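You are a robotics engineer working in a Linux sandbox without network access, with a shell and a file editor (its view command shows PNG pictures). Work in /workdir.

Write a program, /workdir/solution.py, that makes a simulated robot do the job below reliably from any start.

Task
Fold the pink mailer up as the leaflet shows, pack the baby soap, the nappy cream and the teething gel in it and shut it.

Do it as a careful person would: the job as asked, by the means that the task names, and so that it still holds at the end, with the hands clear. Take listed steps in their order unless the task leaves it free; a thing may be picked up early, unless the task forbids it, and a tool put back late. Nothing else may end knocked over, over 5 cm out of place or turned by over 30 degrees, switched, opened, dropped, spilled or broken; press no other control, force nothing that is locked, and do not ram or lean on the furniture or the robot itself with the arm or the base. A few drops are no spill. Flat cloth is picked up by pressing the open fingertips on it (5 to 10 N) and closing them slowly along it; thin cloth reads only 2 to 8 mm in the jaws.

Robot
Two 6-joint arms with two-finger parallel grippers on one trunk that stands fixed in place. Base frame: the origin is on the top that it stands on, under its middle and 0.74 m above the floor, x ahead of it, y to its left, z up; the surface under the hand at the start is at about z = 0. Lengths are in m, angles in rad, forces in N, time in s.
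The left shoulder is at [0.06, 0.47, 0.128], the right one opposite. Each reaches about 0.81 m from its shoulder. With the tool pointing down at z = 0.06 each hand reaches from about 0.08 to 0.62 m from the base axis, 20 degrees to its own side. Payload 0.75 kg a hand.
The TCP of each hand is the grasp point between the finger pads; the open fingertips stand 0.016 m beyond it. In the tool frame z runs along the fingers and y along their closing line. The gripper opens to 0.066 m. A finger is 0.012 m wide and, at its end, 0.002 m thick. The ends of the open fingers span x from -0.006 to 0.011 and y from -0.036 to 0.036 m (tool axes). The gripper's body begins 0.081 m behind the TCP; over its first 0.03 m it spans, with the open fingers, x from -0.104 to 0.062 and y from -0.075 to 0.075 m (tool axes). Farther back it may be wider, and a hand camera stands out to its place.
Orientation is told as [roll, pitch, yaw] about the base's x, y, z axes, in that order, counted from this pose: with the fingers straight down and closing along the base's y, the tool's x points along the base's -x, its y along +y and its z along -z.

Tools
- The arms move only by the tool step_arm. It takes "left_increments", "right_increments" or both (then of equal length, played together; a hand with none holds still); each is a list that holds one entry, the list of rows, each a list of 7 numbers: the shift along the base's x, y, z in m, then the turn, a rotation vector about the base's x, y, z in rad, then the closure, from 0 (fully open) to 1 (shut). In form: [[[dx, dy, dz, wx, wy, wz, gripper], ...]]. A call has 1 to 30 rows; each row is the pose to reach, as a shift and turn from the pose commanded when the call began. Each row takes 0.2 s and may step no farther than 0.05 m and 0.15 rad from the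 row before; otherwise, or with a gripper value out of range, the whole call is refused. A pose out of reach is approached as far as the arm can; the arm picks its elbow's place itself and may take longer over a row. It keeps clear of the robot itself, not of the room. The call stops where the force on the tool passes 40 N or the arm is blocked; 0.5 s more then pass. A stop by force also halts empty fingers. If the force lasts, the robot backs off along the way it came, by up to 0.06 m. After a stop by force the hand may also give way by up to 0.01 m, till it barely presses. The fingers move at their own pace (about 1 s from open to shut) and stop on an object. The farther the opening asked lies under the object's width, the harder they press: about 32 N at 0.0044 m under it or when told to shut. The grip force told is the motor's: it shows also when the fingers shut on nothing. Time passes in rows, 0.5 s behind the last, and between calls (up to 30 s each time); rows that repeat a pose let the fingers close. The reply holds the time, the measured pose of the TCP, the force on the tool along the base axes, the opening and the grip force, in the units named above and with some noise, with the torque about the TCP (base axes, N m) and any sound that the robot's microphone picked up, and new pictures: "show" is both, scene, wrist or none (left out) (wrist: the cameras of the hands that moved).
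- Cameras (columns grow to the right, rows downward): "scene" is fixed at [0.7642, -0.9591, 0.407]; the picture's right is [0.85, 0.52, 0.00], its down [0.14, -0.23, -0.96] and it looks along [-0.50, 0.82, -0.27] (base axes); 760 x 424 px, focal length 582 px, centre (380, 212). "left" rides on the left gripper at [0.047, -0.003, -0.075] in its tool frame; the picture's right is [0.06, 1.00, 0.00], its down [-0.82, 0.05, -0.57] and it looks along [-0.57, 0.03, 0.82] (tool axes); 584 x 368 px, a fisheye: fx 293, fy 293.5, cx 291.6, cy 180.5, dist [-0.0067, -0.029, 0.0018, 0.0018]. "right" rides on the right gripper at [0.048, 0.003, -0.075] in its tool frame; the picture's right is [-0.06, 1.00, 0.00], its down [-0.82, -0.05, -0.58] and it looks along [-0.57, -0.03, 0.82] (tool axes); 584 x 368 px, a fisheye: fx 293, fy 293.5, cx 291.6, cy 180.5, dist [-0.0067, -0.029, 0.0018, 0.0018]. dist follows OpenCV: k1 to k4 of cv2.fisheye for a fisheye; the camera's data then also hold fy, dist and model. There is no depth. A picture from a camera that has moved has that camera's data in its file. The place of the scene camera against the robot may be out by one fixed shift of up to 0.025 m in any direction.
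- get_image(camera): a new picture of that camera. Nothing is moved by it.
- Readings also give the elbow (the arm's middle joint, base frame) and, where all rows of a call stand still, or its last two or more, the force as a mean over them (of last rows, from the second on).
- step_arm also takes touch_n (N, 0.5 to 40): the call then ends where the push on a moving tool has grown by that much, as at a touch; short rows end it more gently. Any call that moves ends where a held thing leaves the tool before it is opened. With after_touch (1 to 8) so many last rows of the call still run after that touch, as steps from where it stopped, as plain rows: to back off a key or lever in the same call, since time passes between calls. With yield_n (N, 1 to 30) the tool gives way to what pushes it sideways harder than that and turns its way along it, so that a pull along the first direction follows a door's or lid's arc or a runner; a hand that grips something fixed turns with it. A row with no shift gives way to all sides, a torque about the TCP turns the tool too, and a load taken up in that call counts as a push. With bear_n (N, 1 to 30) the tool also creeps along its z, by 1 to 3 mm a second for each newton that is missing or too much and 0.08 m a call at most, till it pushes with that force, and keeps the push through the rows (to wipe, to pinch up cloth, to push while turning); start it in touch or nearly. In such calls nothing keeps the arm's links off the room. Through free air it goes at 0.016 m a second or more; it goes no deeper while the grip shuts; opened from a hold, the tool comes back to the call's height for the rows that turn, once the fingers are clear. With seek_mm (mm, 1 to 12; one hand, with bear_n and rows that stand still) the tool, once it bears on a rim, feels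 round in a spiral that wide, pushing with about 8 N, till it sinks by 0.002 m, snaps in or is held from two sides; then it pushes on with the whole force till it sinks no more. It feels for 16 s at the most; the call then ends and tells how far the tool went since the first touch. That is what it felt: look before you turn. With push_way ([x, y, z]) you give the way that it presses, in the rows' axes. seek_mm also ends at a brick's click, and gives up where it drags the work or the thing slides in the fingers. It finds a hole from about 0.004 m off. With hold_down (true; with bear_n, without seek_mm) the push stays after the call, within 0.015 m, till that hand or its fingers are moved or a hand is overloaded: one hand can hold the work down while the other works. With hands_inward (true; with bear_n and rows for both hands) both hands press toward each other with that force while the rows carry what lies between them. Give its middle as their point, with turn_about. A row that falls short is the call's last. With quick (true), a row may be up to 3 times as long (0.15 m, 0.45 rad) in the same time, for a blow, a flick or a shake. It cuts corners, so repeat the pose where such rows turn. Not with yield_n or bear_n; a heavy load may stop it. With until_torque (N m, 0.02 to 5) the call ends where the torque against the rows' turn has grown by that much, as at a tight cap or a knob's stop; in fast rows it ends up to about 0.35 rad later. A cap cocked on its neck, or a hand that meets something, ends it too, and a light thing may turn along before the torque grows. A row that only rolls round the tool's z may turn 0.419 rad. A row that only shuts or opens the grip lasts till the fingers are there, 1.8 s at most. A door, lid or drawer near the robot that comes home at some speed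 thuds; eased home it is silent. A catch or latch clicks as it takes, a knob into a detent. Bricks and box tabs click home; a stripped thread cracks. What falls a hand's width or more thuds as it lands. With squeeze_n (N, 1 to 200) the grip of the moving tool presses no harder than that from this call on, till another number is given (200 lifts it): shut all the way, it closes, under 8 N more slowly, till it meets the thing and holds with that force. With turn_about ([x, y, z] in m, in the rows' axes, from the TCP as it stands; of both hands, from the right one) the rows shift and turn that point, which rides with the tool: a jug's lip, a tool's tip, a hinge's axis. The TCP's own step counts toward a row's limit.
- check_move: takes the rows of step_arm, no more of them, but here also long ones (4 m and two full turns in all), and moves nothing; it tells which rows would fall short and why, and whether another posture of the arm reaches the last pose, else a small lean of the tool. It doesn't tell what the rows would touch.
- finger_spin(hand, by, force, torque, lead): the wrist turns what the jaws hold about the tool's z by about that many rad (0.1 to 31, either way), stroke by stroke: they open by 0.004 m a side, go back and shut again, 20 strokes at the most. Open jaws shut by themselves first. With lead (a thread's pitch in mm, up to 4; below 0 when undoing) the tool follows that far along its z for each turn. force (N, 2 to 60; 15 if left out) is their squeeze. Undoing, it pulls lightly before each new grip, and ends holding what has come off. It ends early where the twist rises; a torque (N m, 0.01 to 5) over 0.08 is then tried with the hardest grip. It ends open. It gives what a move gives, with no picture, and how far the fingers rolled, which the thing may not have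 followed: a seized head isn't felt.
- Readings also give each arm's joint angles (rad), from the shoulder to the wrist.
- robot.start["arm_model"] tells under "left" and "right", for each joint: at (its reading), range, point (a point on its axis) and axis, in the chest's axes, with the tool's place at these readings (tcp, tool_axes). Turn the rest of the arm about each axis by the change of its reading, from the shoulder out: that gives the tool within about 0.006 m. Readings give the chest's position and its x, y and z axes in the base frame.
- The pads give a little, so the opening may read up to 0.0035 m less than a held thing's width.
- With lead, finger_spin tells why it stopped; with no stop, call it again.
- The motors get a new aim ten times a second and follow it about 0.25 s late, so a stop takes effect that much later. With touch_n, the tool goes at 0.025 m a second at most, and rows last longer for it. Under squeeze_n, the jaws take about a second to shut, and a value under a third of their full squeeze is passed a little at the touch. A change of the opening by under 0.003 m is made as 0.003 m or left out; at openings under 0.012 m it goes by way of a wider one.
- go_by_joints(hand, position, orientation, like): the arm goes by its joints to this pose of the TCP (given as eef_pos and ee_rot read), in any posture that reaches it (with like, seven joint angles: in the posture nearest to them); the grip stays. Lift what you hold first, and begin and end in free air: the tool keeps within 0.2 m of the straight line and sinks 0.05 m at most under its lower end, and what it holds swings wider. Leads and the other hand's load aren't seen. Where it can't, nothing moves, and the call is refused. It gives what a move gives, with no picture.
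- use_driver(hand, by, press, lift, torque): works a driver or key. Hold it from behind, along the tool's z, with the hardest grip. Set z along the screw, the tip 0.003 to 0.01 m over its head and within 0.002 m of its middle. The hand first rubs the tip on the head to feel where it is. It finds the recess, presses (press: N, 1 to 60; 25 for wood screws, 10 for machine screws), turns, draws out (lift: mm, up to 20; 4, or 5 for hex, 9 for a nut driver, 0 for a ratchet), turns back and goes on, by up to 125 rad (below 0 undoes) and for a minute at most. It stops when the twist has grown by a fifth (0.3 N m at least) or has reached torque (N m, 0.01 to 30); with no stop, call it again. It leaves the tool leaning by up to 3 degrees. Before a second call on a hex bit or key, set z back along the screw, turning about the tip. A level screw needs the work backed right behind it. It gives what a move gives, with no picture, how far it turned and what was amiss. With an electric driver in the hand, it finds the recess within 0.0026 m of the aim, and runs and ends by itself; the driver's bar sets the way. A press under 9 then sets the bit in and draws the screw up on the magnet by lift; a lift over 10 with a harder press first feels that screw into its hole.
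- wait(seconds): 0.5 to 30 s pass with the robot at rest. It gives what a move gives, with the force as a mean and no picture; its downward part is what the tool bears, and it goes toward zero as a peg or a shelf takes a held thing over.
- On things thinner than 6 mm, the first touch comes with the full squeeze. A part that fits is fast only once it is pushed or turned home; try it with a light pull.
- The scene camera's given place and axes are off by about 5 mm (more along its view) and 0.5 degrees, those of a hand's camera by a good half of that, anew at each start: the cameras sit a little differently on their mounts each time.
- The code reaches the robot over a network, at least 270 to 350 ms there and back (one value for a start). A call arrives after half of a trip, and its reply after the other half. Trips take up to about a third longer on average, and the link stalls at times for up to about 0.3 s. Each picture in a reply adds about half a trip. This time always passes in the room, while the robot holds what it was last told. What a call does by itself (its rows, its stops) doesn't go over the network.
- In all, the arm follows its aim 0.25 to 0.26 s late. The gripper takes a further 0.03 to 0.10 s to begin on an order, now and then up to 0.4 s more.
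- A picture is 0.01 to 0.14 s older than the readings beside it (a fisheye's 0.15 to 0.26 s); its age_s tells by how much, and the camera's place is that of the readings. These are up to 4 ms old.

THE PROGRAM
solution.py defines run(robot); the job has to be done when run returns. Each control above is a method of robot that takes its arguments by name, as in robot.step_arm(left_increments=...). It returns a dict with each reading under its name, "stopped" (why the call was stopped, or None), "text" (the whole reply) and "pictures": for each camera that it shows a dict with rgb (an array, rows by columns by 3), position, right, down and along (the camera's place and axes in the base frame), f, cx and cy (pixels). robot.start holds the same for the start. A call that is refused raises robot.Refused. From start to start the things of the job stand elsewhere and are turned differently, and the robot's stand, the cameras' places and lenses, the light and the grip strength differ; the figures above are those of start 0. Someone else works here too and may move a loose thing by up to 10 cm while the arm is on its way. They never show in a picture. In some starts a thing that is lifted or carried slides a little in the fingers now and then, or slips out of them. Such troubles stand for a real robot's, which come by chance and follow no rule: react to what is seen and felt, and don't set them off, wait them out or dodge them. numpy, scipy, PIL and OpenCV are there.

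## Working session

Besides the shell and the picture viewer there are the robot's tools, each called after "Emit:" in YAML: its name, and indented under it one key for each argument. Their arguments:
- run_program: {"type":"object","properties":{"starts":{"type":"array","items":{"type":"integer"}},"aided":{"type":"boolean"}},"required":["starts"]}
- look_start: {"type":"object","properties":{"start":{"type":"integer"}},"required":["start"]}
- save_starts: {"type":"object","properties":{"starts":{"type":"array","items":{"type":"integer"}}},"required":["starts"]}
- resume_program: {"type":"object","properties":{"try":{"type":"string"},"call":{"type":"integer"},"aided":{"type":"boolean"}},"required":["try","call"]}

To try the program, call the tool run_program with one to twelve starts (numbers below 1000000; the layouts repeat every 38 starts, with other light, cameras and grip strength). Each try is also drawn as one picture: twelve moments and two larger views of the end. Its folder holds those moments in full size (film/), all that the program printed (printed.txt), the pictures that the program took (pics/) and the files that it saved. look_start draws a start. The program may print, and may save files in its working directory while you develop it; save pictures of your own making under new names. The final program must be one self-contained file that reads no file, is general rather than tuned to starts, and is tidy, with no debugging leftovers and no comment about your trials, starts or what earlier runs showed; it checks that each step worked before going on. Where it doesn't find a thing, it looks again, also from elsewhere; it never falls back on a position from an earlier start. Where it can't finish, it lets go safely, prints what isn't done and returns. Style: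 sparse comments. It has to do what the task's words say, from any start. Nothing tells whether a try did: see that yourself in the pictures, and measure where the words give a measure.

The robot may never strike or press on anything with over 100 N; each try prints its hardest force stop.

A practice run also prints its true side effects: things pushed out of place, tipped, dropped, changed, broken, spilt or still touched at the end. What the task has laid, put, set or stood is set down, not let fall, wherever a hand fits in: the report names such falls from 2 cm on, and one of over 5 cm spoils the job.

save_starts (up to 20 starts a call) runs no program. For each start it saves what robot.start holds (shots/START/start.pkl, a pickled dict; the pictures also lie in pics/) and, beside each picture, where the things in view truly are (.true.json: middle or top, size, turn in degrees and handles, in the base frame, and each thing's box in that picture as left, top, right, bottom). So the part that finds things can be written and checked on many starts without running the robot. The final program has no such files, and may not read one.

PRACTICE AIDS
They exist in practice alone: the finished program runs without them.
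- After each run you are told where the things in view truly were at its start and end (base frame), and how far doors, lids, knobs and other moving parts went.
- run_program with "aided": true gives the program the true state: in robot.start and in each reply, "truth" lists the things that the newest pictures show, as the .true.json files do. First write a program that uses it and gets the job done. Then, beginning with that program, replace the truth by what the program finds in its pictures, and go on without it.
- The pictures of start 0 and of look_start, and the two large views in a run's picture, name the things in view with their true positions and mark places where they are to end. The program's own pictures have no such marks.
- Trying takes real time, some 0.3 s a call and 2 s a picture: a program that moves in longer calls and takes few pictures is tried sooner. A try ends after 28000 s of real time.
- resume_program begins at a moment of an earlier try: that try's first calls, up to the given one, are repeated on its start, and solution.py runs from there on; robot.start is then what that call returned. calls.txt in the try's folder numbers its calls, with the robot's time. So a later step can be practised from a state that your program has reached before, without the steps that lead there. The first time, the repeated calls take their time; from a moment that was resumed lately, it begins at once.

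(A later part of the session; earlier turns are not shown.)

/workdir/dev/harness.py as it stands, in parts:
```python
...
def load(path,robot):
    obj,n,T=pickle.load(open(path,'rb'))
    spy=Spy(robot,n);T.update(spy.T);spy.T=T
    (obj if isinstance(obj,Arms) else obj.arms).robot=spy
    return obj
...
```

```bash
cd /workdir && ls . src dev runs && cat src/a_math.py src/b_arm.py
```

```text
.:
dev
pics
runs
shots
solution.py
src
start0

dev:
__pycache__
an1.py
an2.py
an3.py
an4.py
cam.py
dry.py
fake.py
fit1.pkl
flat.py
geom0.py
grip.py
harness.py
kin.py
mont.py
poses0.npy
rect1.py
show.sh
table.py

runs:
003_start19
004_start11
004_start13
005_start19
006_start19
007_start19
008_start19
009_start19
010_start19
011_start19

src:
__pycache__
a_math.py
b_arm.py
c_cam.py
d_box.py
f_job.py
import cv2
import numpy as np
from scipy.ndimage import map_coordinates
from scipy.optimize import least_squares
from scipy.spatial.transform import Rotation

MM = 0.001
DEG = np.pi / 180
EX, EY, EZ = np.eye(3)
DOWN = np.diag([-1.0, 1.0, -1.0])


class Trouble(Exception):
    """A step that could not be done."""


def vec(*v):
    return np.array(v, float)


def unit(v):
    v = np.asarray(v, float)
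    return v / np.linalg.norm(v)


def cross(a, b):
    a, b = np.asarray(a), np.asarray(b)
    return a[..., [1, 2, 0]] * b[..., [2, 0, 1]] - a[..., [2, 0, 1]] * b[..., [1, 2, 0]]


def turn(w):
    t = np.sqrt(w[0] ** 2 + w[1] ** 2 + w[2] ** 2)
    if t < 1e-12:
        return np.eye(3)
    x, y, z = w[0] / t, w[1] / t, w[2] / t
    k = np.array([[0, -z, y], [z, 0, -x], [-y, x, 0]])
    return np.eye(3) + np.sin(t) * k + (1 - np.cos(t)) * k @ k


def rotvec(rot):
    v = vec(rot[2, 1] - rot[1, 2], rot[0, 2] - rot[2, 0], rot[1, 0] - rot[0, 1]) / 2
    s, c = np.sqrt(v @ v), (np.trace(rot) - 1) / 2
    if c < -0.9:
        return Rotation.from_matrix(rot).as_rotvec()
    return v if s < 1e-9 else v * np.arctan2(s, c) / s


def from_rpy(rpy):
    return Rotation.from_euler("xyz", rpy).as_matrix() @ DOWN


def to_rpy(rot):
    return Rotation.from_matrix(rot @ DOWN).as_euler("xyz")


def wrap(a):
    return (a + np.pi) % (2 * np.pi) - np.pi


class Pose:
    def __init__(self, p=(0, 0, 0), rot=None):
        self.p = np.array(p, float)
        self.rot = np.eye(3) if rot is None else rot

    def __matmul__(self, other):
        return Pose(self.p + self.rot @ other.p, self.rot @ other.rot)

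    def __call__(self, points):
        return np.asarray(points) @ self.rot.T + self.p

    def __add__(self, shift):
        return Pose(self.p + shift, self.rot)

    def inv(self):
        return Pose(-self.rot.T @ self.p, self.rot.T)

    def toward(self, other, t):
        return Pose(self.p + t * (other.p - self.p), turn(t * rotvec(other.rot @ self.rot.T)) @ self.rot)

    def ahead(self, d):
        return self + self.rot[:, 2] * d


def about(point, w):
    rot = turn(w)
    return Pose(point - rot @ point, rot)


def on_table(x, y, yaw):
    return Pose((x, y, 0), turn(EZ * yaw))
from a_math import *
#--
JOINTS = [0, 1, 3, 4, 5, 6]
TIP = Pose((0.003, 0, 0.016))
GAP = 0.066
STIFFNESS = vec(80, 260, 230, 55, 110, 20)


class Chain:
    """Kinematics of one arm, from the model that the robot tells."""

    def __init__(self, start, name):
        model = start["arm_model"][name]
        chest = np.round(start["chest position"], 3)
        self.at = np.array(model["at"])[JOINTS]
        self.low, self.high = np.array(model["range"])[JOINTS].T
        self.points = np.array(model["point"])[JOINTS] + chest
        self.axes = np.array([unit(model["axis"][j]) for j in JOINTS])
        self.tool = Pose(model["tcp"] + chest, Rotation.from_matrix(np.transpose(model["tool_axes"])).as_matrix())

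    def links(self, q):
        frame, points, axes = Pose(), [], []
        for point, axis, angle in zip(self.points, self.axes, q - self.at):
            points.append(frame(point))
            axes.append(frame.rot @ axis)
            frame = frame @ about(point, axis * angle)
        return frame @ self.tool, np.array(points), np.array(axes)

    def tcp(self, q):
        return self.links(q)[0]

    def solve(self, goal, q):
        for _ in range(40):
            tcp, points, axes = self.links(q)
            err = np.r_[goal.p - tcp.p, 0.2 * rotvec(goal.rot @ tcp.rot.T)]
            if err @ err < 1e-10:
                break
            jac = np.hstack([cross(axes, tcp.p - points), 0.2 * axes])
            step = np.linalg.solve(jac @ jac.T + 1e-5 * np.eye(6), jac @ err)
            q = np.clip(q + step * min(1, 0.4 / np.abs(step).max()), self.low + 0.02, self.high - 0.02)
        return q, np.sqrt(err @ err)

    def posture(self, goal):
        """The joints for a pose, elbow up and wrist bent down."""
        wrist = goal.ahead(-0.2).p - self.points[1]
        q = vec(np.arctan2(wrist[1], wrist[0]) * self.axes[0, 2], 0, 1.6, 0, 1.3, 0)
        for _ in range(2):
            tcp = self.tcp(q)
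            swing = cross(tcp.rot[:, 2], goal.rot[:, 2])
            swing *= np.arctan2(np.linalg.norm(swing), tcp.rot[:, 2] @ goal.rot[:, 2]) / (np.linalg.norm(swing) + 1e-12)
            q = self.solve(Pose(goal.p, turn(swing) @ tcp.rot), q * vec(1, 1, 1, 1, 1, 0))[0]
        tcp, _, axes = self.links(q)
        q[5] = wrap(q[5] + rotvec(goal.rot @ tcp.rot.T) @ axes[5])
        return self.solve(goal, q)

    def loads(self, q, push):
        tcp, points, axes = self.links(q)
        weight = np.zeros(6)
        for n, mass, centre in ((2, 0.8, 0.3 * points[1] + 0.7 * points[2]),
                                (3, 0.75, 0.15 * points[2] + 0.85 * points[3]),
                                (5, 0.75, tcp.ahead(-0.125).p)):
            weight[:n] += (cross(centre - points[:n], -9.81 * mass * EZ) * axes[:n]).sum(1)
        return weight, cross(axes, (tcp @ TIP).p - points) @ push


class Hand:
    """One arm. Its poses are the true ones of the point between the fingertips."""

    def __init__(self, start, name):
        self.name = name
        self.side = 1 if name == "left" else -1
        self.chain = Chain(start, name)
        self.offsets = np.zeros(6)
        self.mount = np.zeros(6)
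        self.read(start)
        self.grip = 0.0
        self.push = np.zeros(3)
        self.rebase()

    def read(self, reply):
        self.told = Pose(reply[self.name + "_eef_pos"], from_rpy(reply[self.name + "_ee_rot"]))
        self.q_told = self.chain.solve(self.told, np.array(reply[self.name + "_joint angles"])[JOINTS])[0]
        self.force = np.array(reply[self.name + "_contact_force"])
        self.gap = reply[self.name + "_finger_gap"]

    def rebase(self):
        self.sent = self.told
        self.q = self.q_told + self.offsets
        self.aim = self.now
        self.slide = np.zeros(6)
        self.trim = np.zeros(6)

    @property
    def now(self):
        return self.chain.tcp(self.q_told + self.offsets) @ TIP

    def command(self, aim, push):
        """The pose to ask for so that the sagging, sticking joints end at the aim."""
        q, miss = self.chain.solve(aim @ TIP.inv(), self.q)
        if miss > 0.01:
            raise Trouble(f"the {self.name} hand can't reach {aim.p.round(3)}")
        self.slide = np.clip(self.slide + (q - self.q) / 0.002, -1, 1)
        self.q, self.aim, self.push = q, aim, push
        weight, effort = self.chain.loads(q, push)
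        sag = vec(0, 2.7, 2.6, 15, 14, 0) * weight
        stick = vec(1.5, 6, 8, 3.5, 3.5, 3.5) + vec(0, 1, 0, 0, 0, 0) * np.abs(weight)
        return self.chain.tcp(q - self.offsets + self.trim + (stick * self.slide - sag) / 1000 + effort / STIFFNESS)


class Arms:
    """Collects rows for both hands and plays them."""

    def __init__(self, robot):
        self.robot = robot
        self.left, self.right = self.hands = [Hand(robot.start, n) for n in ("left", "right")]
        self.rows = []
        self.heard = ""

    def hand(self, side):
        return self.left if side > 0 else self.right

    def call(self, tool, **args):
        reply = getattr(self.robot, tool)(**args)
        if "left_eef_pos" in reply:
            for hand in self.hands:
                hand.read(reply)
        return reply

    def move(self, *goals, speed=0.12, spin=0.55, rows=1):
        """Each goal is (hand, pose or None[, grip or None[, push]])."""
        plan = {}
        for hand, pose, grip, push in ((tuple(g) + (None, None))[:4] for g in goals):
            pose = hand.aim if pose is None else pose
            plan[hand] = (hand.aim, pose, hand.push, np.zeros(3) if push is None else np.asarray(push, float),
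                          hand.grip, hand.grip if grip is None else grip)
            angle = np.linalg.norm(rotvec(pose.rot @ hand.aim.rot.T))
            rows = max(rows, np.linalg.norm(pose.p - hand.aim.p) / speed / 0.2, angle / spin / 0.2)
        rows = int(np.ceil(rows - 1e-6))
        for t in np.arange(1, rows + 1) / rows:
            row = {}
            for hand, (a, b, push_a, push_b, grip_a, grip_b) in plan.items():
                hand.grip = grip_a + t * (grip_b - grip_a)
                row[hand] = (hand.command(a.toward(b, t), push_a + t * (push_b - push_a)), hand.grip)
            self.rows.append(row)

    def travel(self, *goals, speed=0.16):
        """Like move, but the tools turn the way round that the joints allow."""
        ends = [(g[0], g[0].aim, g[1], g[0].q, g[0].chain.posture(g[1] @ TIP.inv())[0]) for g in goals]
        n = int(max(np.abs(q1 - q0).max() for *_, q0, q1 in ends) / 0.7) + 1
        for t in np.arange(1, n) / n:
            self.move(*[(h, Pose(a.toward(b, t).p, h.chain.tcp(q0 + t * (q1 - q0)).rot)) for h, a, b, q0, q1 in ends],
                      speed=speed)
        self.move(*goals, speed=speed)

    def play(self, **args):
        rows, self.rows = self.rows, []
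        used = [h for h in self.hands if any(h in row for row in rows)]
        last = {h: (h.sent, next(row[h][1] for row in rows if h in row)) for h in used}
        full = []
        for row in rows:
            row = {**last, **row}
            n = max(int(max(np.linalg.norm(row[h][0].p - last[h][0].p) / 0.048,
                            np.linalg.norm(rotvec(row[h][0].rot @ last[h][0].rot.T)) / 0.13)) + 1 for h in used)
            full += [{h: (last[h][0].toward(row[h][0], k / n), row[h][1]) for h in used} for k in range(1, n + 1)]
            last = row
        reply = None
        while full:
            n = 1
            while n < min(30, len(full)) and all(
                    np.linalg.norm(rotvec(full[n][h][0].rot @ h.sent.rot.T)) < 1.6 for h in used):
                n += 1
            part, full = full[:n], full[n:]
            steps = {h.name + "_increments": [[np.r_[row[h][0].p - h.sent.p, rotvec(row[h][0].rot @ h.sent.rot.T),
                                                     np.clip(row[h][1], 0, 1)].tolist() for row in part]] for h in used}
            reply = self.call("step_arm", **steps, **args)
            for h in used:
                h.sent = part[-1][h][0]
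            if reply["stopped"]:
                for h in used:
                    h.rebase()
                raise Trouble("a move was stopped: " + str(reply["stopped"]))
        return reply

    def go(self, *goals, **how):
        self.move(*goals, **how)
        return self.play()

    def settle(self, *hands, within=0.0008, tries=3):
        """In free air, trims the commands till the hands stand at their aims."""
        self.play()
        for _ in range(tries):
            off = [h for h in hands if np.linalg.norm(h.now.p - h.aim.p) > within]
            if not off:
                break
            for h in off:
                err = h.q - h.q_told - h.offsets
                big = np.abs(err) > vec(1, 1, 1.2, 3, 2.5, 6) / 1000
                same = np.sign(err) * h.slide > 0.5
                h.slide = np.where(big & ~same, 0.7 * np.sign(err), h.slide)
                h.trim = np.clip(h.trim + 0.8 * err * big, -0.02, 0.02)
            self.go(*[(h, None, None, h.push) for h in off], rows=2)


def tool(fingers, camera):
    """The rotation with the fingers along one direction and the hand's camera toward another."""
    z = unit(fingers)
    y = unit(cross(z, camera))
    return np.column_stack([cross(y, z), y, z])
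```

```bash
cd /workdir && cat src/c_cam.py src/d_box.py src/f_job.py && cat solution.py
```

```text
from b_arm import *
#--
class View:
    """A picture with its camera."""

    def __init__(self, data, hand=None):
        self.rgb = data["rgb"]
        u, _, vt = np.linalg.svd(np.column_stack([data["right"], data["down"], data["along"]]))
        self.pose = Pose(data["position"], u @ vt)
        self.f = vec(data["f"], data.get("fy", data["f"]))
        self.c = vec(data["cx"], data["cy"])
        self.k = np.array(data["dist"]) if data.get("model") == "fisheye" else None
        self.hand = hand
        if hand:
            self.q, self.gap = hand.q_told, hand.gap
            self.in_tool = hand.told.inv() @ self.pose
            self.pose = self.placed(hand.offsets, hand.mount)

    def placed(self, offsets, mount):
        return self.hand.chain.tcp(self.q + offsets) @ Pose(self.in_tool.p + mount[:3], turn(mount[3:]) @ self.in_tool.rot)

    def bulge(self, t):
        t = t * t
        return 1 + t * (self.k[0] + t * (self.k[1] + t * (self.k[2] + t * self.k[3])))

    def lens(self, x):
        if self.k is None:
            return x[..., :2] / np.maximum(x[..., 2:], 1e-3) * self.f + self.c
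        r = np.hypot(x[..., 0], x[..., 1]) + 1e-12
        t = np.minimum(np.arctan2(r, x[..., 2]), 1.7)
        return x[..., :2] * (t * self.bulge(t) / r)[..., None] * self.f + self.c

    def project(self, points):
        return self.lens(self.pose.inv()(points))

    def rays(self, uv):
        m = (np.asarray(uv, float) - self.c) / self.f
        d = np.hypot(m[..., 0], m[..., 1]) + 1e-12
        t = np.arctan(d)
        if self.k is not None:
            for _ in range(8):
                t = d / self.bulge(t)
        return np.concatenate([m * (np.sin(t) / d)[..., None], np.cos(t)[..., None]], -1) @ self.pose.rot.T

    def at_height(self, uv, z):
        d = self.rays(uv)
        return self.pose.p + d * (z - self.pose.p[2]) / np.minimum(d[..., 2:], -1e-3)
from c_cam import *
#--
# The die line in mm. x runs from the lid to the front wall; "+" and "-" tell the sign of y.
def mirrored(half):
    return half + [(x, -y) for x, y in reversed(half) if y]


def die_line():
    """name: (parent, a point of the crease, the way from the crease into the panel, outline)"""
    notch = [(106, 0), (107, 4.5), (109.3, 8), (113, 10.4), (117, 11)]
    round_end = [(-263, 83), (-270, 81.6), (-276, 77.7), (-280, 72), (-281, 65)]
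    ear = [(59.3, 95), (116, 95), (114.4, 121), (99, 146.3), (63, 146.3), (59.5, 142.5)]
    wing = [(-120, 87), (-125.6, 104), (-134.5, 116.3), (-149.5, 128.8), (-166, 138.4), (-202.3, 138.4), (-220, 87)]
    parts = {
        "floor": (None, (0, 0), (1, 0), mirrored([(56.5, 98.3), (-56.5, 98.3)])),
        "front": ("floor", (56.5, 0), (1, 0), mirrored(notch + [(117, 95), (56.5, 95)])),
        "back": ("floor", (-56.5, 0), (-1, 0), mirrored([(-56.5, 95), (-117.6, 95), (-117.6, 87)])),
        "lid": ("back", (-117.6, 0), (-1, 0), mirrored([(-117.6, 87), (-220, 87), (-227.4, 87)])),
        "tuck": ("lid", (-227.4, 0), (-1, 0), mirrored([(-227.4, 83)] + round_end)),
    }
    for s, k in (("+", 1), ("-", -1)):
        for name, parent, crease, outline in (
                ("front ear", "front", (88, 95), ear),
                ("back ear", "back", (-88, 95), [(-x, y) for x, y in ear]),
                ("wing", "lid", (-184, 87), wing),
                ("outer", "floor", (0, 98.3), [(58, 98.3), (58, 159.3), (-58, 159.3), (-58, 98.3)]),
                ("top", "outer" + s, (0, 159.3), [(54, 159.3), (54, 166.1), (-54, 166.1), (-54, 159.3)]),
                ("inner", "top" + s, (0, 166.1), [(54, 166.1), (51, 224), (-51, 224), (-54, 166.1)])):
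            parts[name + s] = (parent, (crease[0], k * crease[1]), (0, k), [(x, k * y) for x, y in outline])
    return parts


class Panel:
    def __init__(self, parent, crease, way, outline):
        self.parent = parent
        self.crease = vec(*crease, 1.5) * MM
        self.way = vec(*way, 0)
        self.axis = cross(self.way, EZ)
        outline = np.array([(x, y, 1.5) for x, y in outline]) * MM
        self.outline = outline if cross(outline, np.roll(outline, -1, 0))[:, 2].sum() > 0 else outline[::-1]


PANELS = {name: Panel(*data) for name, data in die_line().items()}
SIGN = {1: "+", -1: "-"}


class Mailer:
    """Where the mailer lies and how far each crease is bent, in degrees."""

    def __init__(self, pose, bend=None):
        self.pose = pose
        self.bend = {**dict.fromkeys(PANELS, 0.0), **(bend or {})}

    def bent(self, bend):
        return Mailer(self.pose, {**self.bend, **bend})

    def frame(self, name):
        panel = PANELS[name]
        if panel.parent is None:
            return self.pose
        return self.frame(panel.parent) @ about(panel.crease, panel.axis * self.bend[name] * DEG)

    def spot(self, name, angle, out, along=0.0, inside=0.0):
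        """A point of a panel bent so far, the way out from its crease and the normal of its inner face."""
        panel, frame = PANELS[name], self.bent({name: angle}).frame(name)
        point = panel.crease + (panel.way * out + np.abs(panel.axis) * along + EZ * inside) * MM
        return frame(point), frame.rot @ panel.way, frame.rot[:, 2]

    def at(self, x, y, z):
        return self.pose(vec(x, y, z) * MM)

    def way(self, x, y, z):
        return self.pose.rot @ vec(x, y, z)

    def tool(self, fingers, camera):
        return self.pose.rot @ tool(fingers, camera)
from d_box import *
#--
def touching(point, normal, rot, gap=0.0):
    """The hand's pose with the foremost corner of a fingertip, seen along the normal, at the point's level."""
    across, along = rot[:, 0] @ normal, rot[:, 1] @ normal
    return Pose(point - rot[:, 1] * np.sign(along) * gap / 2 - normal * (5.5 * abs(across) + 2 * abs(along)) * MM, rot)


def steps(a, b, step=10):
    return np.linspace(a, b, int(np.ceil(abs(b - a) / step)) + 1)[1:]


class Job:
    def __init__(self, robot):
        self.arms = Arms(robot)
        self.left, self.right = self.arms.hands
        self.box = None

    def note(self, tag, *hands):
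        pass

    def press(self, *spots, force=10):
        """Sets hands down on the card; each spot is (hand, pose, grip)."""
        arms = self.arms
        arms.travel(*[(h, pose.ahead(-0.09), grip) for h, pose, grip in spots])
        arms.move(*[(h, pose + 6 * MM * EZ) for h, pose, _ in spots])
        arms.go(*[(h, pose, None, -force * EZ) for h, pose, _ in spots], rows=4)

    def withdraw(self, *hands, by=0.09):
        self.arms.move(*[(h, h.now + 5 * MM * EZ) for h in hands], rows=3)
        self.arms.move(*[(h, h.aim.ahead(-by)) for h in hands])

    def slide(self, goal, reach=110, x=0):
        arms, box = self.arms, self.box
        local = {h: vec(x, reach * h.side, 3) * MM for h in arms.hands}
        rot = {h: tool((0.1, -0.4 * h.side, -1), (0, h.side, 0)) for h in arms.hands}
        self.press(*[(h, touching(box.pose(local[h]), -EZ, rot[h]), 1) for h in arms.hands], force=6)
        self.note("slide0", *arms.hands)
        n = int(max(np.linalg.norm(goal(p) - box.pose(p)) for p in local.values()) / 0.01) + 2
        for t in np.arange(1, n + 1) / n:
            goals = []
            for h in arms.hands:
                pose = touching(box.pose.toward(goal, t)(local[h]), -EZ, rot[h])
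                goals.append((h, pose, None, 3.5 * unit(pose.p - h.aim.p) - 6 * EZ))
            arms.move(*goals)
        arms.play()
        self.note("slide1", *arms.hands)
        self.withdraw(*arms.hands)
        box.pose = goal

    def pry(self, hand, name, length, along, upto, radius=None, lean=40, force=9, camera=(-1, 0, 0)):
        """Lifts a flat panel by its edge, with one finger pushing against that edge."""
        arms, box = self.arms, self.box
        edge, out, _ = box.spot(name, 0, length, along)
        rot = tool(-out * np.sin(lean * DEG) - EZ * np.cos(lean * DEG), box.way(*camera))
        other = rot[:, 1] * np.sign(rot[2, 1]) * GAP / 4
        start = Pose(edge * (1, 1, 0) + out * 3 * MM + other, rot)
        arms.travel((hand, start + 0.06 * EZ, 0.5))
        arms.move((hand, start + 6 * MM * EZ))
        arms.settle(hand)
        arms.move((hand, start), rows=3)
        arms.move((hand, start + (EZ - 5 * out) * MM, None, -4 * out - EZ), rows=4)
        arms.go((hand, None, None, -force * out - EZ), rows=3)
        self.note("pry", hand)
        for a in (3, 8, 15, 25, *steps(25, upto)):
            point, out, _ = box.spot(name, a, (radius or length) - 2, along)
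            arms.go((hand, Pose(point + other, rot), None, -force * out), speed=0.03)
            self.note("pry%d" % a, hand)
        arms.go((hand, hand.aim + out * 0.015), rows=3)
        self.note("pried", hand)

    def sweep(self, hand, name, angles, out, along, rot, speed=0.05):
        for a in angles:
            point, _, normal = self.box.spot(name, a, out(a) if callable(out) else out, along, -1.5)
            self.arms.move((hand, touching(point, normal, rot(a) if callable(rot) else rot)), speed=speed)
import sys; sys.path[:0]=['/workdir/src','/workdir/dev']
from harness import *
def run(robot):
    A=load('/workdir/runs/005_start19/ck_cal.pkl',robot);spy=A.robot;L,R=A.hands
    J=Job.__new__(Job);J.arms=A;J.left,J.right=L,R
    truth(J)
    J.slide(on_table(0.337,-0.05,0),x=-15)
    g=J.box.pose;truth(J)
    if type(robot).__name__=='Fake': J.box.pose=g
    b=J.box
    J.press((L,touching(b.at(-20,185,3),-EZ,b.tool((0,-0.4,-1),(0,1,0))),0.2),force=14)
    J.note('hold',L);save(J,A,'hold')
    rot=b.tool((-0.75,0.45,-0.5),(0,0,-1))
    A.travel((R,Pose(b.at(135,-50,60),rot),1));A.move((R,Pose(b.at(135,-50,-14),rot)));A.move((R,Pose(b.at(108,-50,-14),rot)))
    J.note('under',R)
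    a0=0
    for top in (60,90,105,115):
        J.sweep(R,'front',steps(a0,top),50,-45,rot);J.note('F%d'%top,R)
        a0=top-45
        J.sweep(R,'front',steps(top,a0),50,-45,rot);J.note('rel',R)
    A.call('wait',seconds=20);J.note('wait')
    A.move((R,R.aim+b.way(0.03,0,0.03)));A.move((R,Pose(b.at(80,-190,120),rot)))
    spy.snap('f');save(J,A,'front')
    J.pry(R,'wing-',51.4,0,75,camera=(-1,0,0))
    spy.snap('w','scene','right');J.note('w',R)
    save(J,A,'wing')
```

```bash
cd /workdir && cat dev/harness.py dev/dry.py dev/fake.py dev/show.sh dev/flat.py dev/mont.py
```

```text
import sys,pickle,os,time,json
sys.path[:0]=['/workdir/src','/workdir/dev']
from d_box import *
from PIL import Image
np.set_printoptions(precision=1,suppress=True,linewidth=200)
LOG=None
def log(*a):
    global LOG
    if LOG is None: LOG=open('log.txt','a')
    print(*a,file=LOG,flush=True)
SHORT={'front wall':'F','back wall':'B','lid':'lid','tuck flap':'tuck','left front ear':'fe-','right front ear':'fe+','left back ear':'be-','right back ear':'be+','left outer wall':'o-','right outer wall':'o+','left wall top':'t-','right wall top':'t+','left inner wall':'i-','right inner wall':'i+','left lid wing':'w-','right lid wing':'w+'}
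class Spy:
    def __init__(s,robot,n=0):
        s.r=robot;s.start=robot.start;s.Refused=robot.Refused;s.n=n;s.T={};s.note(robot.start);s.k=0;s.hist=[]
    def note(s,o):
        s.last=o
        if 'left_torque' in o: s.arm=o
        s.fresh={t['name']:t for t in o.get('truth',[])}
        s.T.update(s.fresh)
    def __getattr__(s,name):
        if name.startswith('__'): raise AttributeError(name)
        f=getattr(s.r,name)
        def g(**k):
            o=f(**k);s.n+=1;s.note(o)
            for l in o['text'].split('\n'):
                if not l.startswith(('clock','left_','right_','chest','left joints','right joints','truth','taken')) and l.strip(): log('   [%d] %s'%(s.n,l[:300]))
            return o
        return g
    def box(s):
        m=s.T['pink mailer'];i=s.T['pink mailer inside'];yaw=(m['yaw']-90)*DEG
        d=np.array(m['centre'][:2])-i['top'][:2]
        if d@[np.cos(yaw),np.sin(yaw)]<0: yaw=wrap(yaw+np.pi)
        P=[(np.zeros(2),m['centre'][:2])]
        for n,l in (('left outer wall',(0,-.0983)),('right outer wall',(0,.0983)),('front wall',(.0565,0)),('back wall',(-.0565,0))):
            if 'pink mailer '+n in s.fresh: P.append((np.array(l),s.fresh['pink mailer '+n]['pivot'][:2]))
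        o=least_squares(lambda x:np.r_[np.ravel([on_table(*x)(np.r_[l,0])[:2]-p for l,p in P]),(x[2]-yaw)*0.057],[*m['centre'][:2],yaw])
        return on_table(*o.x)
    def state(s):
        m=s.T['pink mailer']
        return 'box%s y%.1f t%s '%(fm(np.array(m['centre'])*1000),rotvec(s.box().rot)[2]/DEG,m['tilt'])+' '.join('%s=%.0f'%(SHORT[n[12:]],t['now']) for n,t in sorted(s.fresh.items()) if 'now' in t and abs(t['now'])>0.4)
    def snap(s,tag,*cams):
        for c in cams or ('scene',):
            o=s.get_image(camera=c)
            Image.fromarray(o['pictures'][c]['rgb']).save('s%02d_%s_%s.png'%(s.k,tag,c));s.k+=1
def fm(v,d=0): return '('+','.join('%.*f'%(d,round(x,d)+0) for x in v)+')'
def rep(arms,tag,*hands):
    B=arms.robot.box().inv()
    with open('hist.pkl','ab') as f:
        for h in hands: pickle.dump((tag,h.name,h.sent,h.q_told,h.force,arms.robot.arm[h.name+'_torque']),f)
    log('[%d]'%arms.robot.n,tag,*['%s@%s e%s F%s g%.1f |'%(h.name[0],fm(B(h.now.p)*1000),fm(B.rot@(h.now.p-h.aim.p)*1000,1),fm(B.rot@h.force),h.gap*1000) for h in hands],arms.robot.state())
def save(obj,arms,tag):
    r=arms.robot;arms.robot=None
    pickle.dump((obj,r.n,r.T),open('ck_%s.pkl'%tag,'wb'));arms.robot=r
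    log('CHECKPOINT',tag,'call',r.n)
def load(path,robot):
    obj,n,T=pickle.load(open(path,'rb'))
    spy=Spy(robot,n);T.update(spy.T);spy.T=T
    (obj if isinstance(obj,Arms) else obj.arms).robot=spy
    return obj
def quickcal(arms):
    import flat,cam
    spy=arms.robot;box=spy.box();pose=[*box.p[:2],rotvec(box.rot)[2]]
    for h in arms.hands:
        arms.call('go_by_joints',hand=h.name,position=[0.28,0.3*h.side,0.25],orientation=[0,0,0]);h.rebase();h.sent=Pose([0.28,0.3*h.side,0.25],DOWN)
    D={h:[] for h in arms.hands}
    for x,y,z,f,j in ((0.2,0.13,0.2,(-0.45,-0.3,-1),(0,1,0)),(0.2,0.12,0.1,(0,-0.3,-1),(1,0,0)),(0.26,0.13,0.12,(-0.4,-0.1,-1),(1,0.6,0)),(0.16,0.13,0.14,(0.2,-0.1,-1),(1,-0.3,0))):
        arms.move(*[(h,Pose((x,box.p[1]+y*h.side,z),tool(vec(*f)*(1,h.side,1),cross(vec(*j)*(h.side,1,1),vec(*f)*(1,h.side,1))))) for h in arms.hands])
        arms.go(*[(h,None) for h in arms.hands],rows=2)
        for h in arms.hands:
            d=arms.call('get_image',camera=h.name)['pictures'][h.name]
            c=cam.Cam(d);n,e,H,_=flat.fit(c,pose)
            D[h].append((View(d,h),c.p,c.R,np.linalg.cholesky(np.linalg.inv(np.linalg.inv(H)*4+np.diag([1e-7]*3+[1e-6]*3))).T));log(h.name,n,round(e,2))
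    def res(x):
        r=[];M=about(box.p,EZ*x[26])+vec(x[24],x[25],0)
        for i,h in enumerate(arms.hands):
            y=x[12*i:12*i+12]
            for v,p,R,W in D[h]:
                P=M@v.placed(y[:6],y[6:]);r.append(W@np.r_[P.p-p,rotvec(P.rot@R.T)])
            r.append(y/([0.03,0.015,0.015,0.06,0.04,0.06]+[0.002]*3+[0.004]*3))
        return np.concatenate(r+[x[24:]/[0.0003,0.0003,0.005]])
    o=least_squares(res,np.zeros(27))
    for i,h in enumerate(arms.hands):
        h.offsets,h.mount=o.x[12*i:12*i+6],o.x[12*i+6:12*i+12];h.q=h.q+h.offsets;h.aim=h.chain.tcp(h.q)@TIP
        log(h.name,h.offsets*1000,h.mount*1000,o.cost)
from f_job import *
Job.note=lambda s,tag,*h: (s.arms.play(),rep(s.arms,tag,*h))
def truth(J,*cams):
    J.arms.play();spy=J.arms.robot
    spy.snap('t',*cams)
    NAMES={'F':'front','B':'back','lid':'lid','tuck':'tuck','fe':'front ear','be':'back ear','o':'outer','t':'top','i':'inner','w':'wing'}
    bend={}
    for n,t in spy.T.items():
        if 'now' in t:
            k=SHORT[n[12:]];bend[NAMES[k] if k in NAMES else NAMES[k[:-1]]+k[-1]]=t['now']
    J.box=Mailer(spy.box(),bend);rep(J.arms,'truth')
import sys,re,os; sys.path[:0]=['/workdir/src','/workdir/dev','/workdir']
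from fake import *
import harness
ck=re.search(r"'(/workdir/runs/[^']*pkl)'",open('/workdir/solution.py').read()).group(1)
obj,n,T=pickle.load(open(ck,'rb'))
os.makedirs('/tmp/dry',exist_ok=True);os.chdir('/tmp/dry');harness.LOG=open('log.txt','w')
import solution
try: solution.run(Fake(obj if isinstance(obj,Arms) else obj.arms,T))
finally:
    L=open('log.txt').read().split('\n')
    for a,b in zip(L,L[1:]):
        if 'FAKE' in a: print(a,'| before',b[:30])
    print('resume',ck.split('/')[3],n,'last:',L[-2][:60] if len(L)>1 else '')
"""Kinematic stand-in for the robot: checks reach and row limits offline."""
import sys; sys.path[:0]=['/workdir/src','/workdir/dev']
from harness import *
import harness
class Fake:
    class Refused(Exception): pass
    def __init__(s,arms,T):
        s.sent={h.name:h.sent for h in arms.hands};s.q={h.name:h.q_told for h in arms.hands};s.ch={h.name:h.chain for h in arms.hands}
        s.g={h.name:h.grip for h in arms.hands};s.T=T;s.t=0;s.start=s.reply()
    def reply(s):
        o={'stopped':None,'text':'','clock':s.t,'truth':list(s.T.values())}
        for n,q in s.q.items():
            P=s.ch[n].tcp(q);o.update({n+'_eef_pos':P.p,n+'_ee_rot':to_rpy(P.rot),n+'_joint angles':np.insert(q,2,0),n+'_contact_force':[0,0,0],n+'_torque':[0,0,0],n+'_finger_gap':GAP*(1-s.g[n])})
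        return o
    def step_arm(s,**k):
        for n in s.q:
            if n+'_increments' in k:
                a=s.sent[n];worst=0;m5=9
                for r in k[n+'_increments'][0]:
                    P=Pose(a.p+r[:3],turn(r[3:6])@a.rot);q,e=s.ch[n].solve(P,s.q[n]);worst=max(worst,abs(q-s.q[n]).max());s.q[n]=q;s.g[n]=r[6];m5=min(m5,abs(q[4]))
                    if e>0.002: log('FAKE short',n,P.p*1000,fm(q,2))
                if worst>0.35 or m5<0.2: log('FAKE fast/singular',n,round(worst,2),round(m5,2),fm(q,2))
                s.sent[n]=P
        return s.reply()
    def wait(s,**k): return s.reply()
    def get_image(s,camera): return {'text':'','truth':list(s.T.values()),'pictures':{camera:{'rgb':np.zeros((4,4,3),np.uint8)}}}
#!/bin/bash
# show.sh cols scale
cd /workdir; D=$(ls -d runs/* | tail -1); cat $D/log.txt; tail -1 $D/calls.txt; echo $D; date +%H:%M
ls $D/s[0-9]*.png >/dev/null 2>&1 && python3 dev/mont.py /tmp/a.png ${1:-3} ${2:-0.7} $D/s[0-9]*.png
import sys,pickle,json
sys.path.insert(0,'/workdir/dev')
from cam import *
from scipy.ndimage import map_coordinates
HALF=[(106,0),(107,4.5),(109.3,8),(113,10.4),(117,11),(117,95),(116,95),(114.4,121),(99,146.3),(63,146.3),(59.5,142.5),(59.3,98),None,(58,100),(58,159.3),(54,159.3),(54,166),(51,224),(-51,224),(-54,166),(-54,159.3),(-58,159.3),(-58,100),None,
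(-59.3,98),(-59.5,142.5),(-63,146.3),(-99,146.3),(-114.4,121),(-116,95),None,(-120,88),(-125.6,104),(-134.5,116.3),(-149.5,128.8),(-166,138.4),(-202.3,138.4),(-219.7,88),(-227,88),(-227,83),(-263,83),(-270,81.6),(-276,77.7),(-280,72),(-281,65),(-281,0)]
def outline(step=3.0):
    P=[];N=[]
    def seg(a,b):
        a=np.array(a,float);b=np.array(b,float);L=np.linalg.norm(b-a);n=max(1,int(L/step));t=(b-a)/L
        for i in range(n):
            p=a+(b-a)*(i+.5)/n
            if abs(p[0])<61 and abs(p[0])>57 and p[1]<147: continue
            for sg in (1,-1):
                P.append([p[0],sg*p[1],3]);N.append([t[1],-sg*t[0],0])
    for a,b in zip(HALF,HALF[1:]):
        if a and b: seg(a,b)
    for x0,x1 in ((18,41),(-41,-18)):
        seg((x1,89.4),(x0,89.4));seg((x0,89.4),(x0,93.6));seg((x0,93.6),(x1,93.6));seg((x1,93.6),(x1,89.4))
    return np.array(P)/1000,np.array(N)
def pinkness(rgb):
    f=cv2.GaussianBlur(rgb.astype(np.float32),(0,0),0.7)+4
    L=np.log(f); a=L[...,0]-L[...,1]; b=L[...,2]-L[...,1]; v=f.mean(-1)
    m=(a>0.12)&(b>-0.06)&(b<0.3)&(v>90)&(a+b>0.2)
    a0,b0=np.median(a[m]),np.median(b[m])
    s=np.clip(1-np.hypot((a-a0)/0.25,(b-b0)/0.3),0,1)*np.clip((v-35)/40,0,1)
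    return s,v
def fit(cam,pose,spans=(40,30,20,12,8,5,4,4)):
    s,v=pinkness(cam.rgb)
    dark=cv2.morphologyEx((v<65).astype(np.uint8),cv2.MORPH_OPEN,np.ones((7,7),np.uint8))
    dark=cv2.dilate(dark,np.ones((9,9),np.uint8))
    blue=cv2.GaussianBlur(cam.rgb[...,2].astype(np.float32),(0,0),0.6)
    P,N=outline();Rz=expm([0,0,pose[2]]);P=P@Rz.T+[pose[0],pose[1],0];N=N@Rz.T
    for sp in spans:
        uv=cam.project(P);T=cam.project(P+np.cross(N,[0,0,1])*1e-4)-uv;n=np.c_[T[:,1],-T[:,0]];n/=np.linalg.norm(n,axis=1,keepdims=True)+1e-12
        n*=np.sign(((cam.project(P+N*1e-4)-uv)*n).sum(1))[:,None]
        k=np.arange(-sp-1,sp+1.01,0.5);S=uv[:,None]+n[:,None]*k[None,:,None]
        g=lambda im,cv=0:map_coordinates(im,[S[...,1],S[...,0]],order=1,cval=cv)
        pr=g(s if sp>5 else blue/150);bad=g(dark.astype(np.float32),1)>0
        d=pr[:,:-4]-pr[:,4:];d[bad[:,:-4]|bad[:,4:]]=0
        j=d.argmax(1);i=np.arange(len(j));ok=(d[i,j]>0.15)&(j>0)&(j<d.shape[1]-1)
        j=np.clip(j,1,d.shape[1]-2)
        off=k[j+2]+0.25*(d[i,j-1]-d[i,j+1])/np.minimum(d[i,j-1]-2*d[i,j]+d[i,j+1],-1e-6)
        tgt=(uv+n*off[:,None])[ok];n=n[ok];Q=P[ok]
        for it in range(6):
            def r(x): return ((cam.lens((Q-cam.p-x[:3])@(expm(x[3:])@cam.R))-tgt)*n).sum(1)
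            r0=r(np.zeros(6));J=np.array([(r(e*1e-6)-r0)/1e-6 for e in np.eye(6)]).T
            w=1/(1+(r0/(sp/8))**2)
            H=J.T@(J*w[:,None]);x=-np.linalg.solve(H+np.diag([1e3]*3+[30]*3)*sp*sp/16,J.T@(w*r0))
            cam.p=cam.p+x[:3];cam.R=expm(x[3:])@cam.R
    return (np.abs(r0)<1).sum(),np.median(np.abs(r0)),H,P
if __name__=='__main__':
    from rect1 import rect
    PS=np.load('dev/poses0.npy');out=[];ims=[]
    for run,k in (('runs/004_start11',11),('runs/004_start13',13)):
        st,log=pickle.load(open(run+'/log.pkl','rb'))
        for i,(h,p,R,o) in enumerate(log):
            if not o.get('pictures'): continue
            cam=Cam(o['pictures'][h]);p0,R0=cam.p,cam.R
            n,e,H,P=fit(cam,PS[k])
            out.append((k,i,h,n,e,H,cam.p,cam.R))
            print(k,i,h,n,round(e,2),((cam.p-p0)*1000).round(1),np.degrees(logm(cam.R@R0.T)).round(1))
    pickle.dump(out,open('dev/fit1.pkl','wb'))
import sys
from PIL import Image, ImageDraw
# usage: mont.py out cols scale files...
out,cols,sc=sys.argv[1],int(sys.argv[2]),float(sys.argv[3]); fs=sys.argv[4:]
ims=[]
for f in fs:
    crop=None
    if '@' in f:
        f,c=f.split('@'); crop=tuple(int(x) for x in c.split(','))
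    im=Image.open(f).convert('RGB')
    if crop: im=im.crop(crop)
    im=im.resize((int(im.width*sc),int(im.height*sc)),Image.LANCZOS)
    ImageDraw.Draw(im).text((3,3),f.split('/')[-1],fill=(0,255,0))
    ims.append(im)
w=max(i.width for i in ims);h=max(i.height for i in ims)
W=Image.new('RGB',(w*cols,h*((len(ims)+cols-1)//cols)))
for k,i in enumerate(ims): W.paste(i,((k%cols)*w,(k//cols)*h))
W.save(out)
```

View /workdir/start0/pics/000_scene.png

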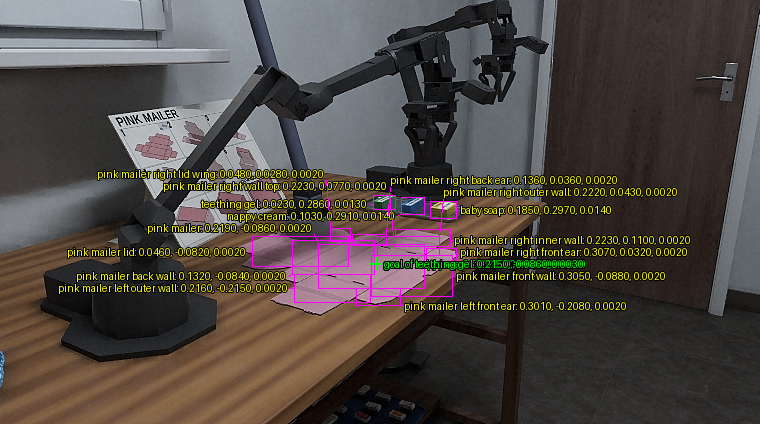

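```bash
cd /workdir && ls runs/011_start19 runs/011_start19/film shots/19 shots/19/* && cat runs/011_start19/printed.txt | head -50; python3 -c "
import numpy as np
np.set_printoptions(precision=3,suppress=True,linewidth=200)
P=np.load('dev/poses0.npy');P[:,2]=np.degrees(P[:,2]);print(P.T)"
```

```text
shots/19/start.pkl

runs/011_start19:
calls.txt
film
film.png
hist.pkl
log.txt
pics
printed.txt
s00_a_scene.png
s01_a_scene.png
solution.py

runs/011_start19/film:
00_141s.png
01_141s.png
02_149s.png
03_149s.png
04_149s.png
05_153s.png
06_153s.png
07_157s.png
08_157s.png
09_157s.png
10_157s.png
11_157s.png

shots/19:
pics
start.pkl

shots/19/pics:
000_left.json
000_left.png
000_left.true.json
000_right.json
000_right.png
000_right.true.json
000_scene.json
000_scene.png
000_scene.true.json
[[  0.219   0.186   0.207   0.205   0.22    0.21    0.23    0.184   0.194   0.224   0.193   0.207   0.201   0.226   0.202   0.184   0.212   0.183   0.18    0.193   0.191   0.224   0.186   0.18
    0.207   0.214   0.214   0.194   0.222   0.204   0.204   0.193   0.201   0.228   0.211   0.186   0.185   0.217]
 [ -0.086  -0.083  -0.086  -0.008  -0.096  -0.025  -0.017  -0.089  -0.111  -0.022  -0.04   -0.019  -0.068  -0.036  -0.087  -0.082  -0.04   -0.018  -0.005  -0.014  -0.054  -0.079  -0.054  -0.094
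   -0.091  -0.076  -0.111  -0.012  -0.024  -0.08   -0.032  -0.059  -0.073  -0.056  -0.095  -0.054  -0.046  -0.075]
 [ -1.417  11.363 -12.118  -9.541  10.86   36.374 -18.506  20.765 -28.317  23.084 -24.363  -3.692  -1.763  -3.118 -21.514   0.35   17.137  -4.289 -21.67   19.983 -25.515  36.83   -9.119 -16.469
  -31.978  22.095  -3.356   0.561 -24.375 -32.425   9.035  38.184 -17.019 -29.885   4.429  12.512  27.458  -2.554]]
```

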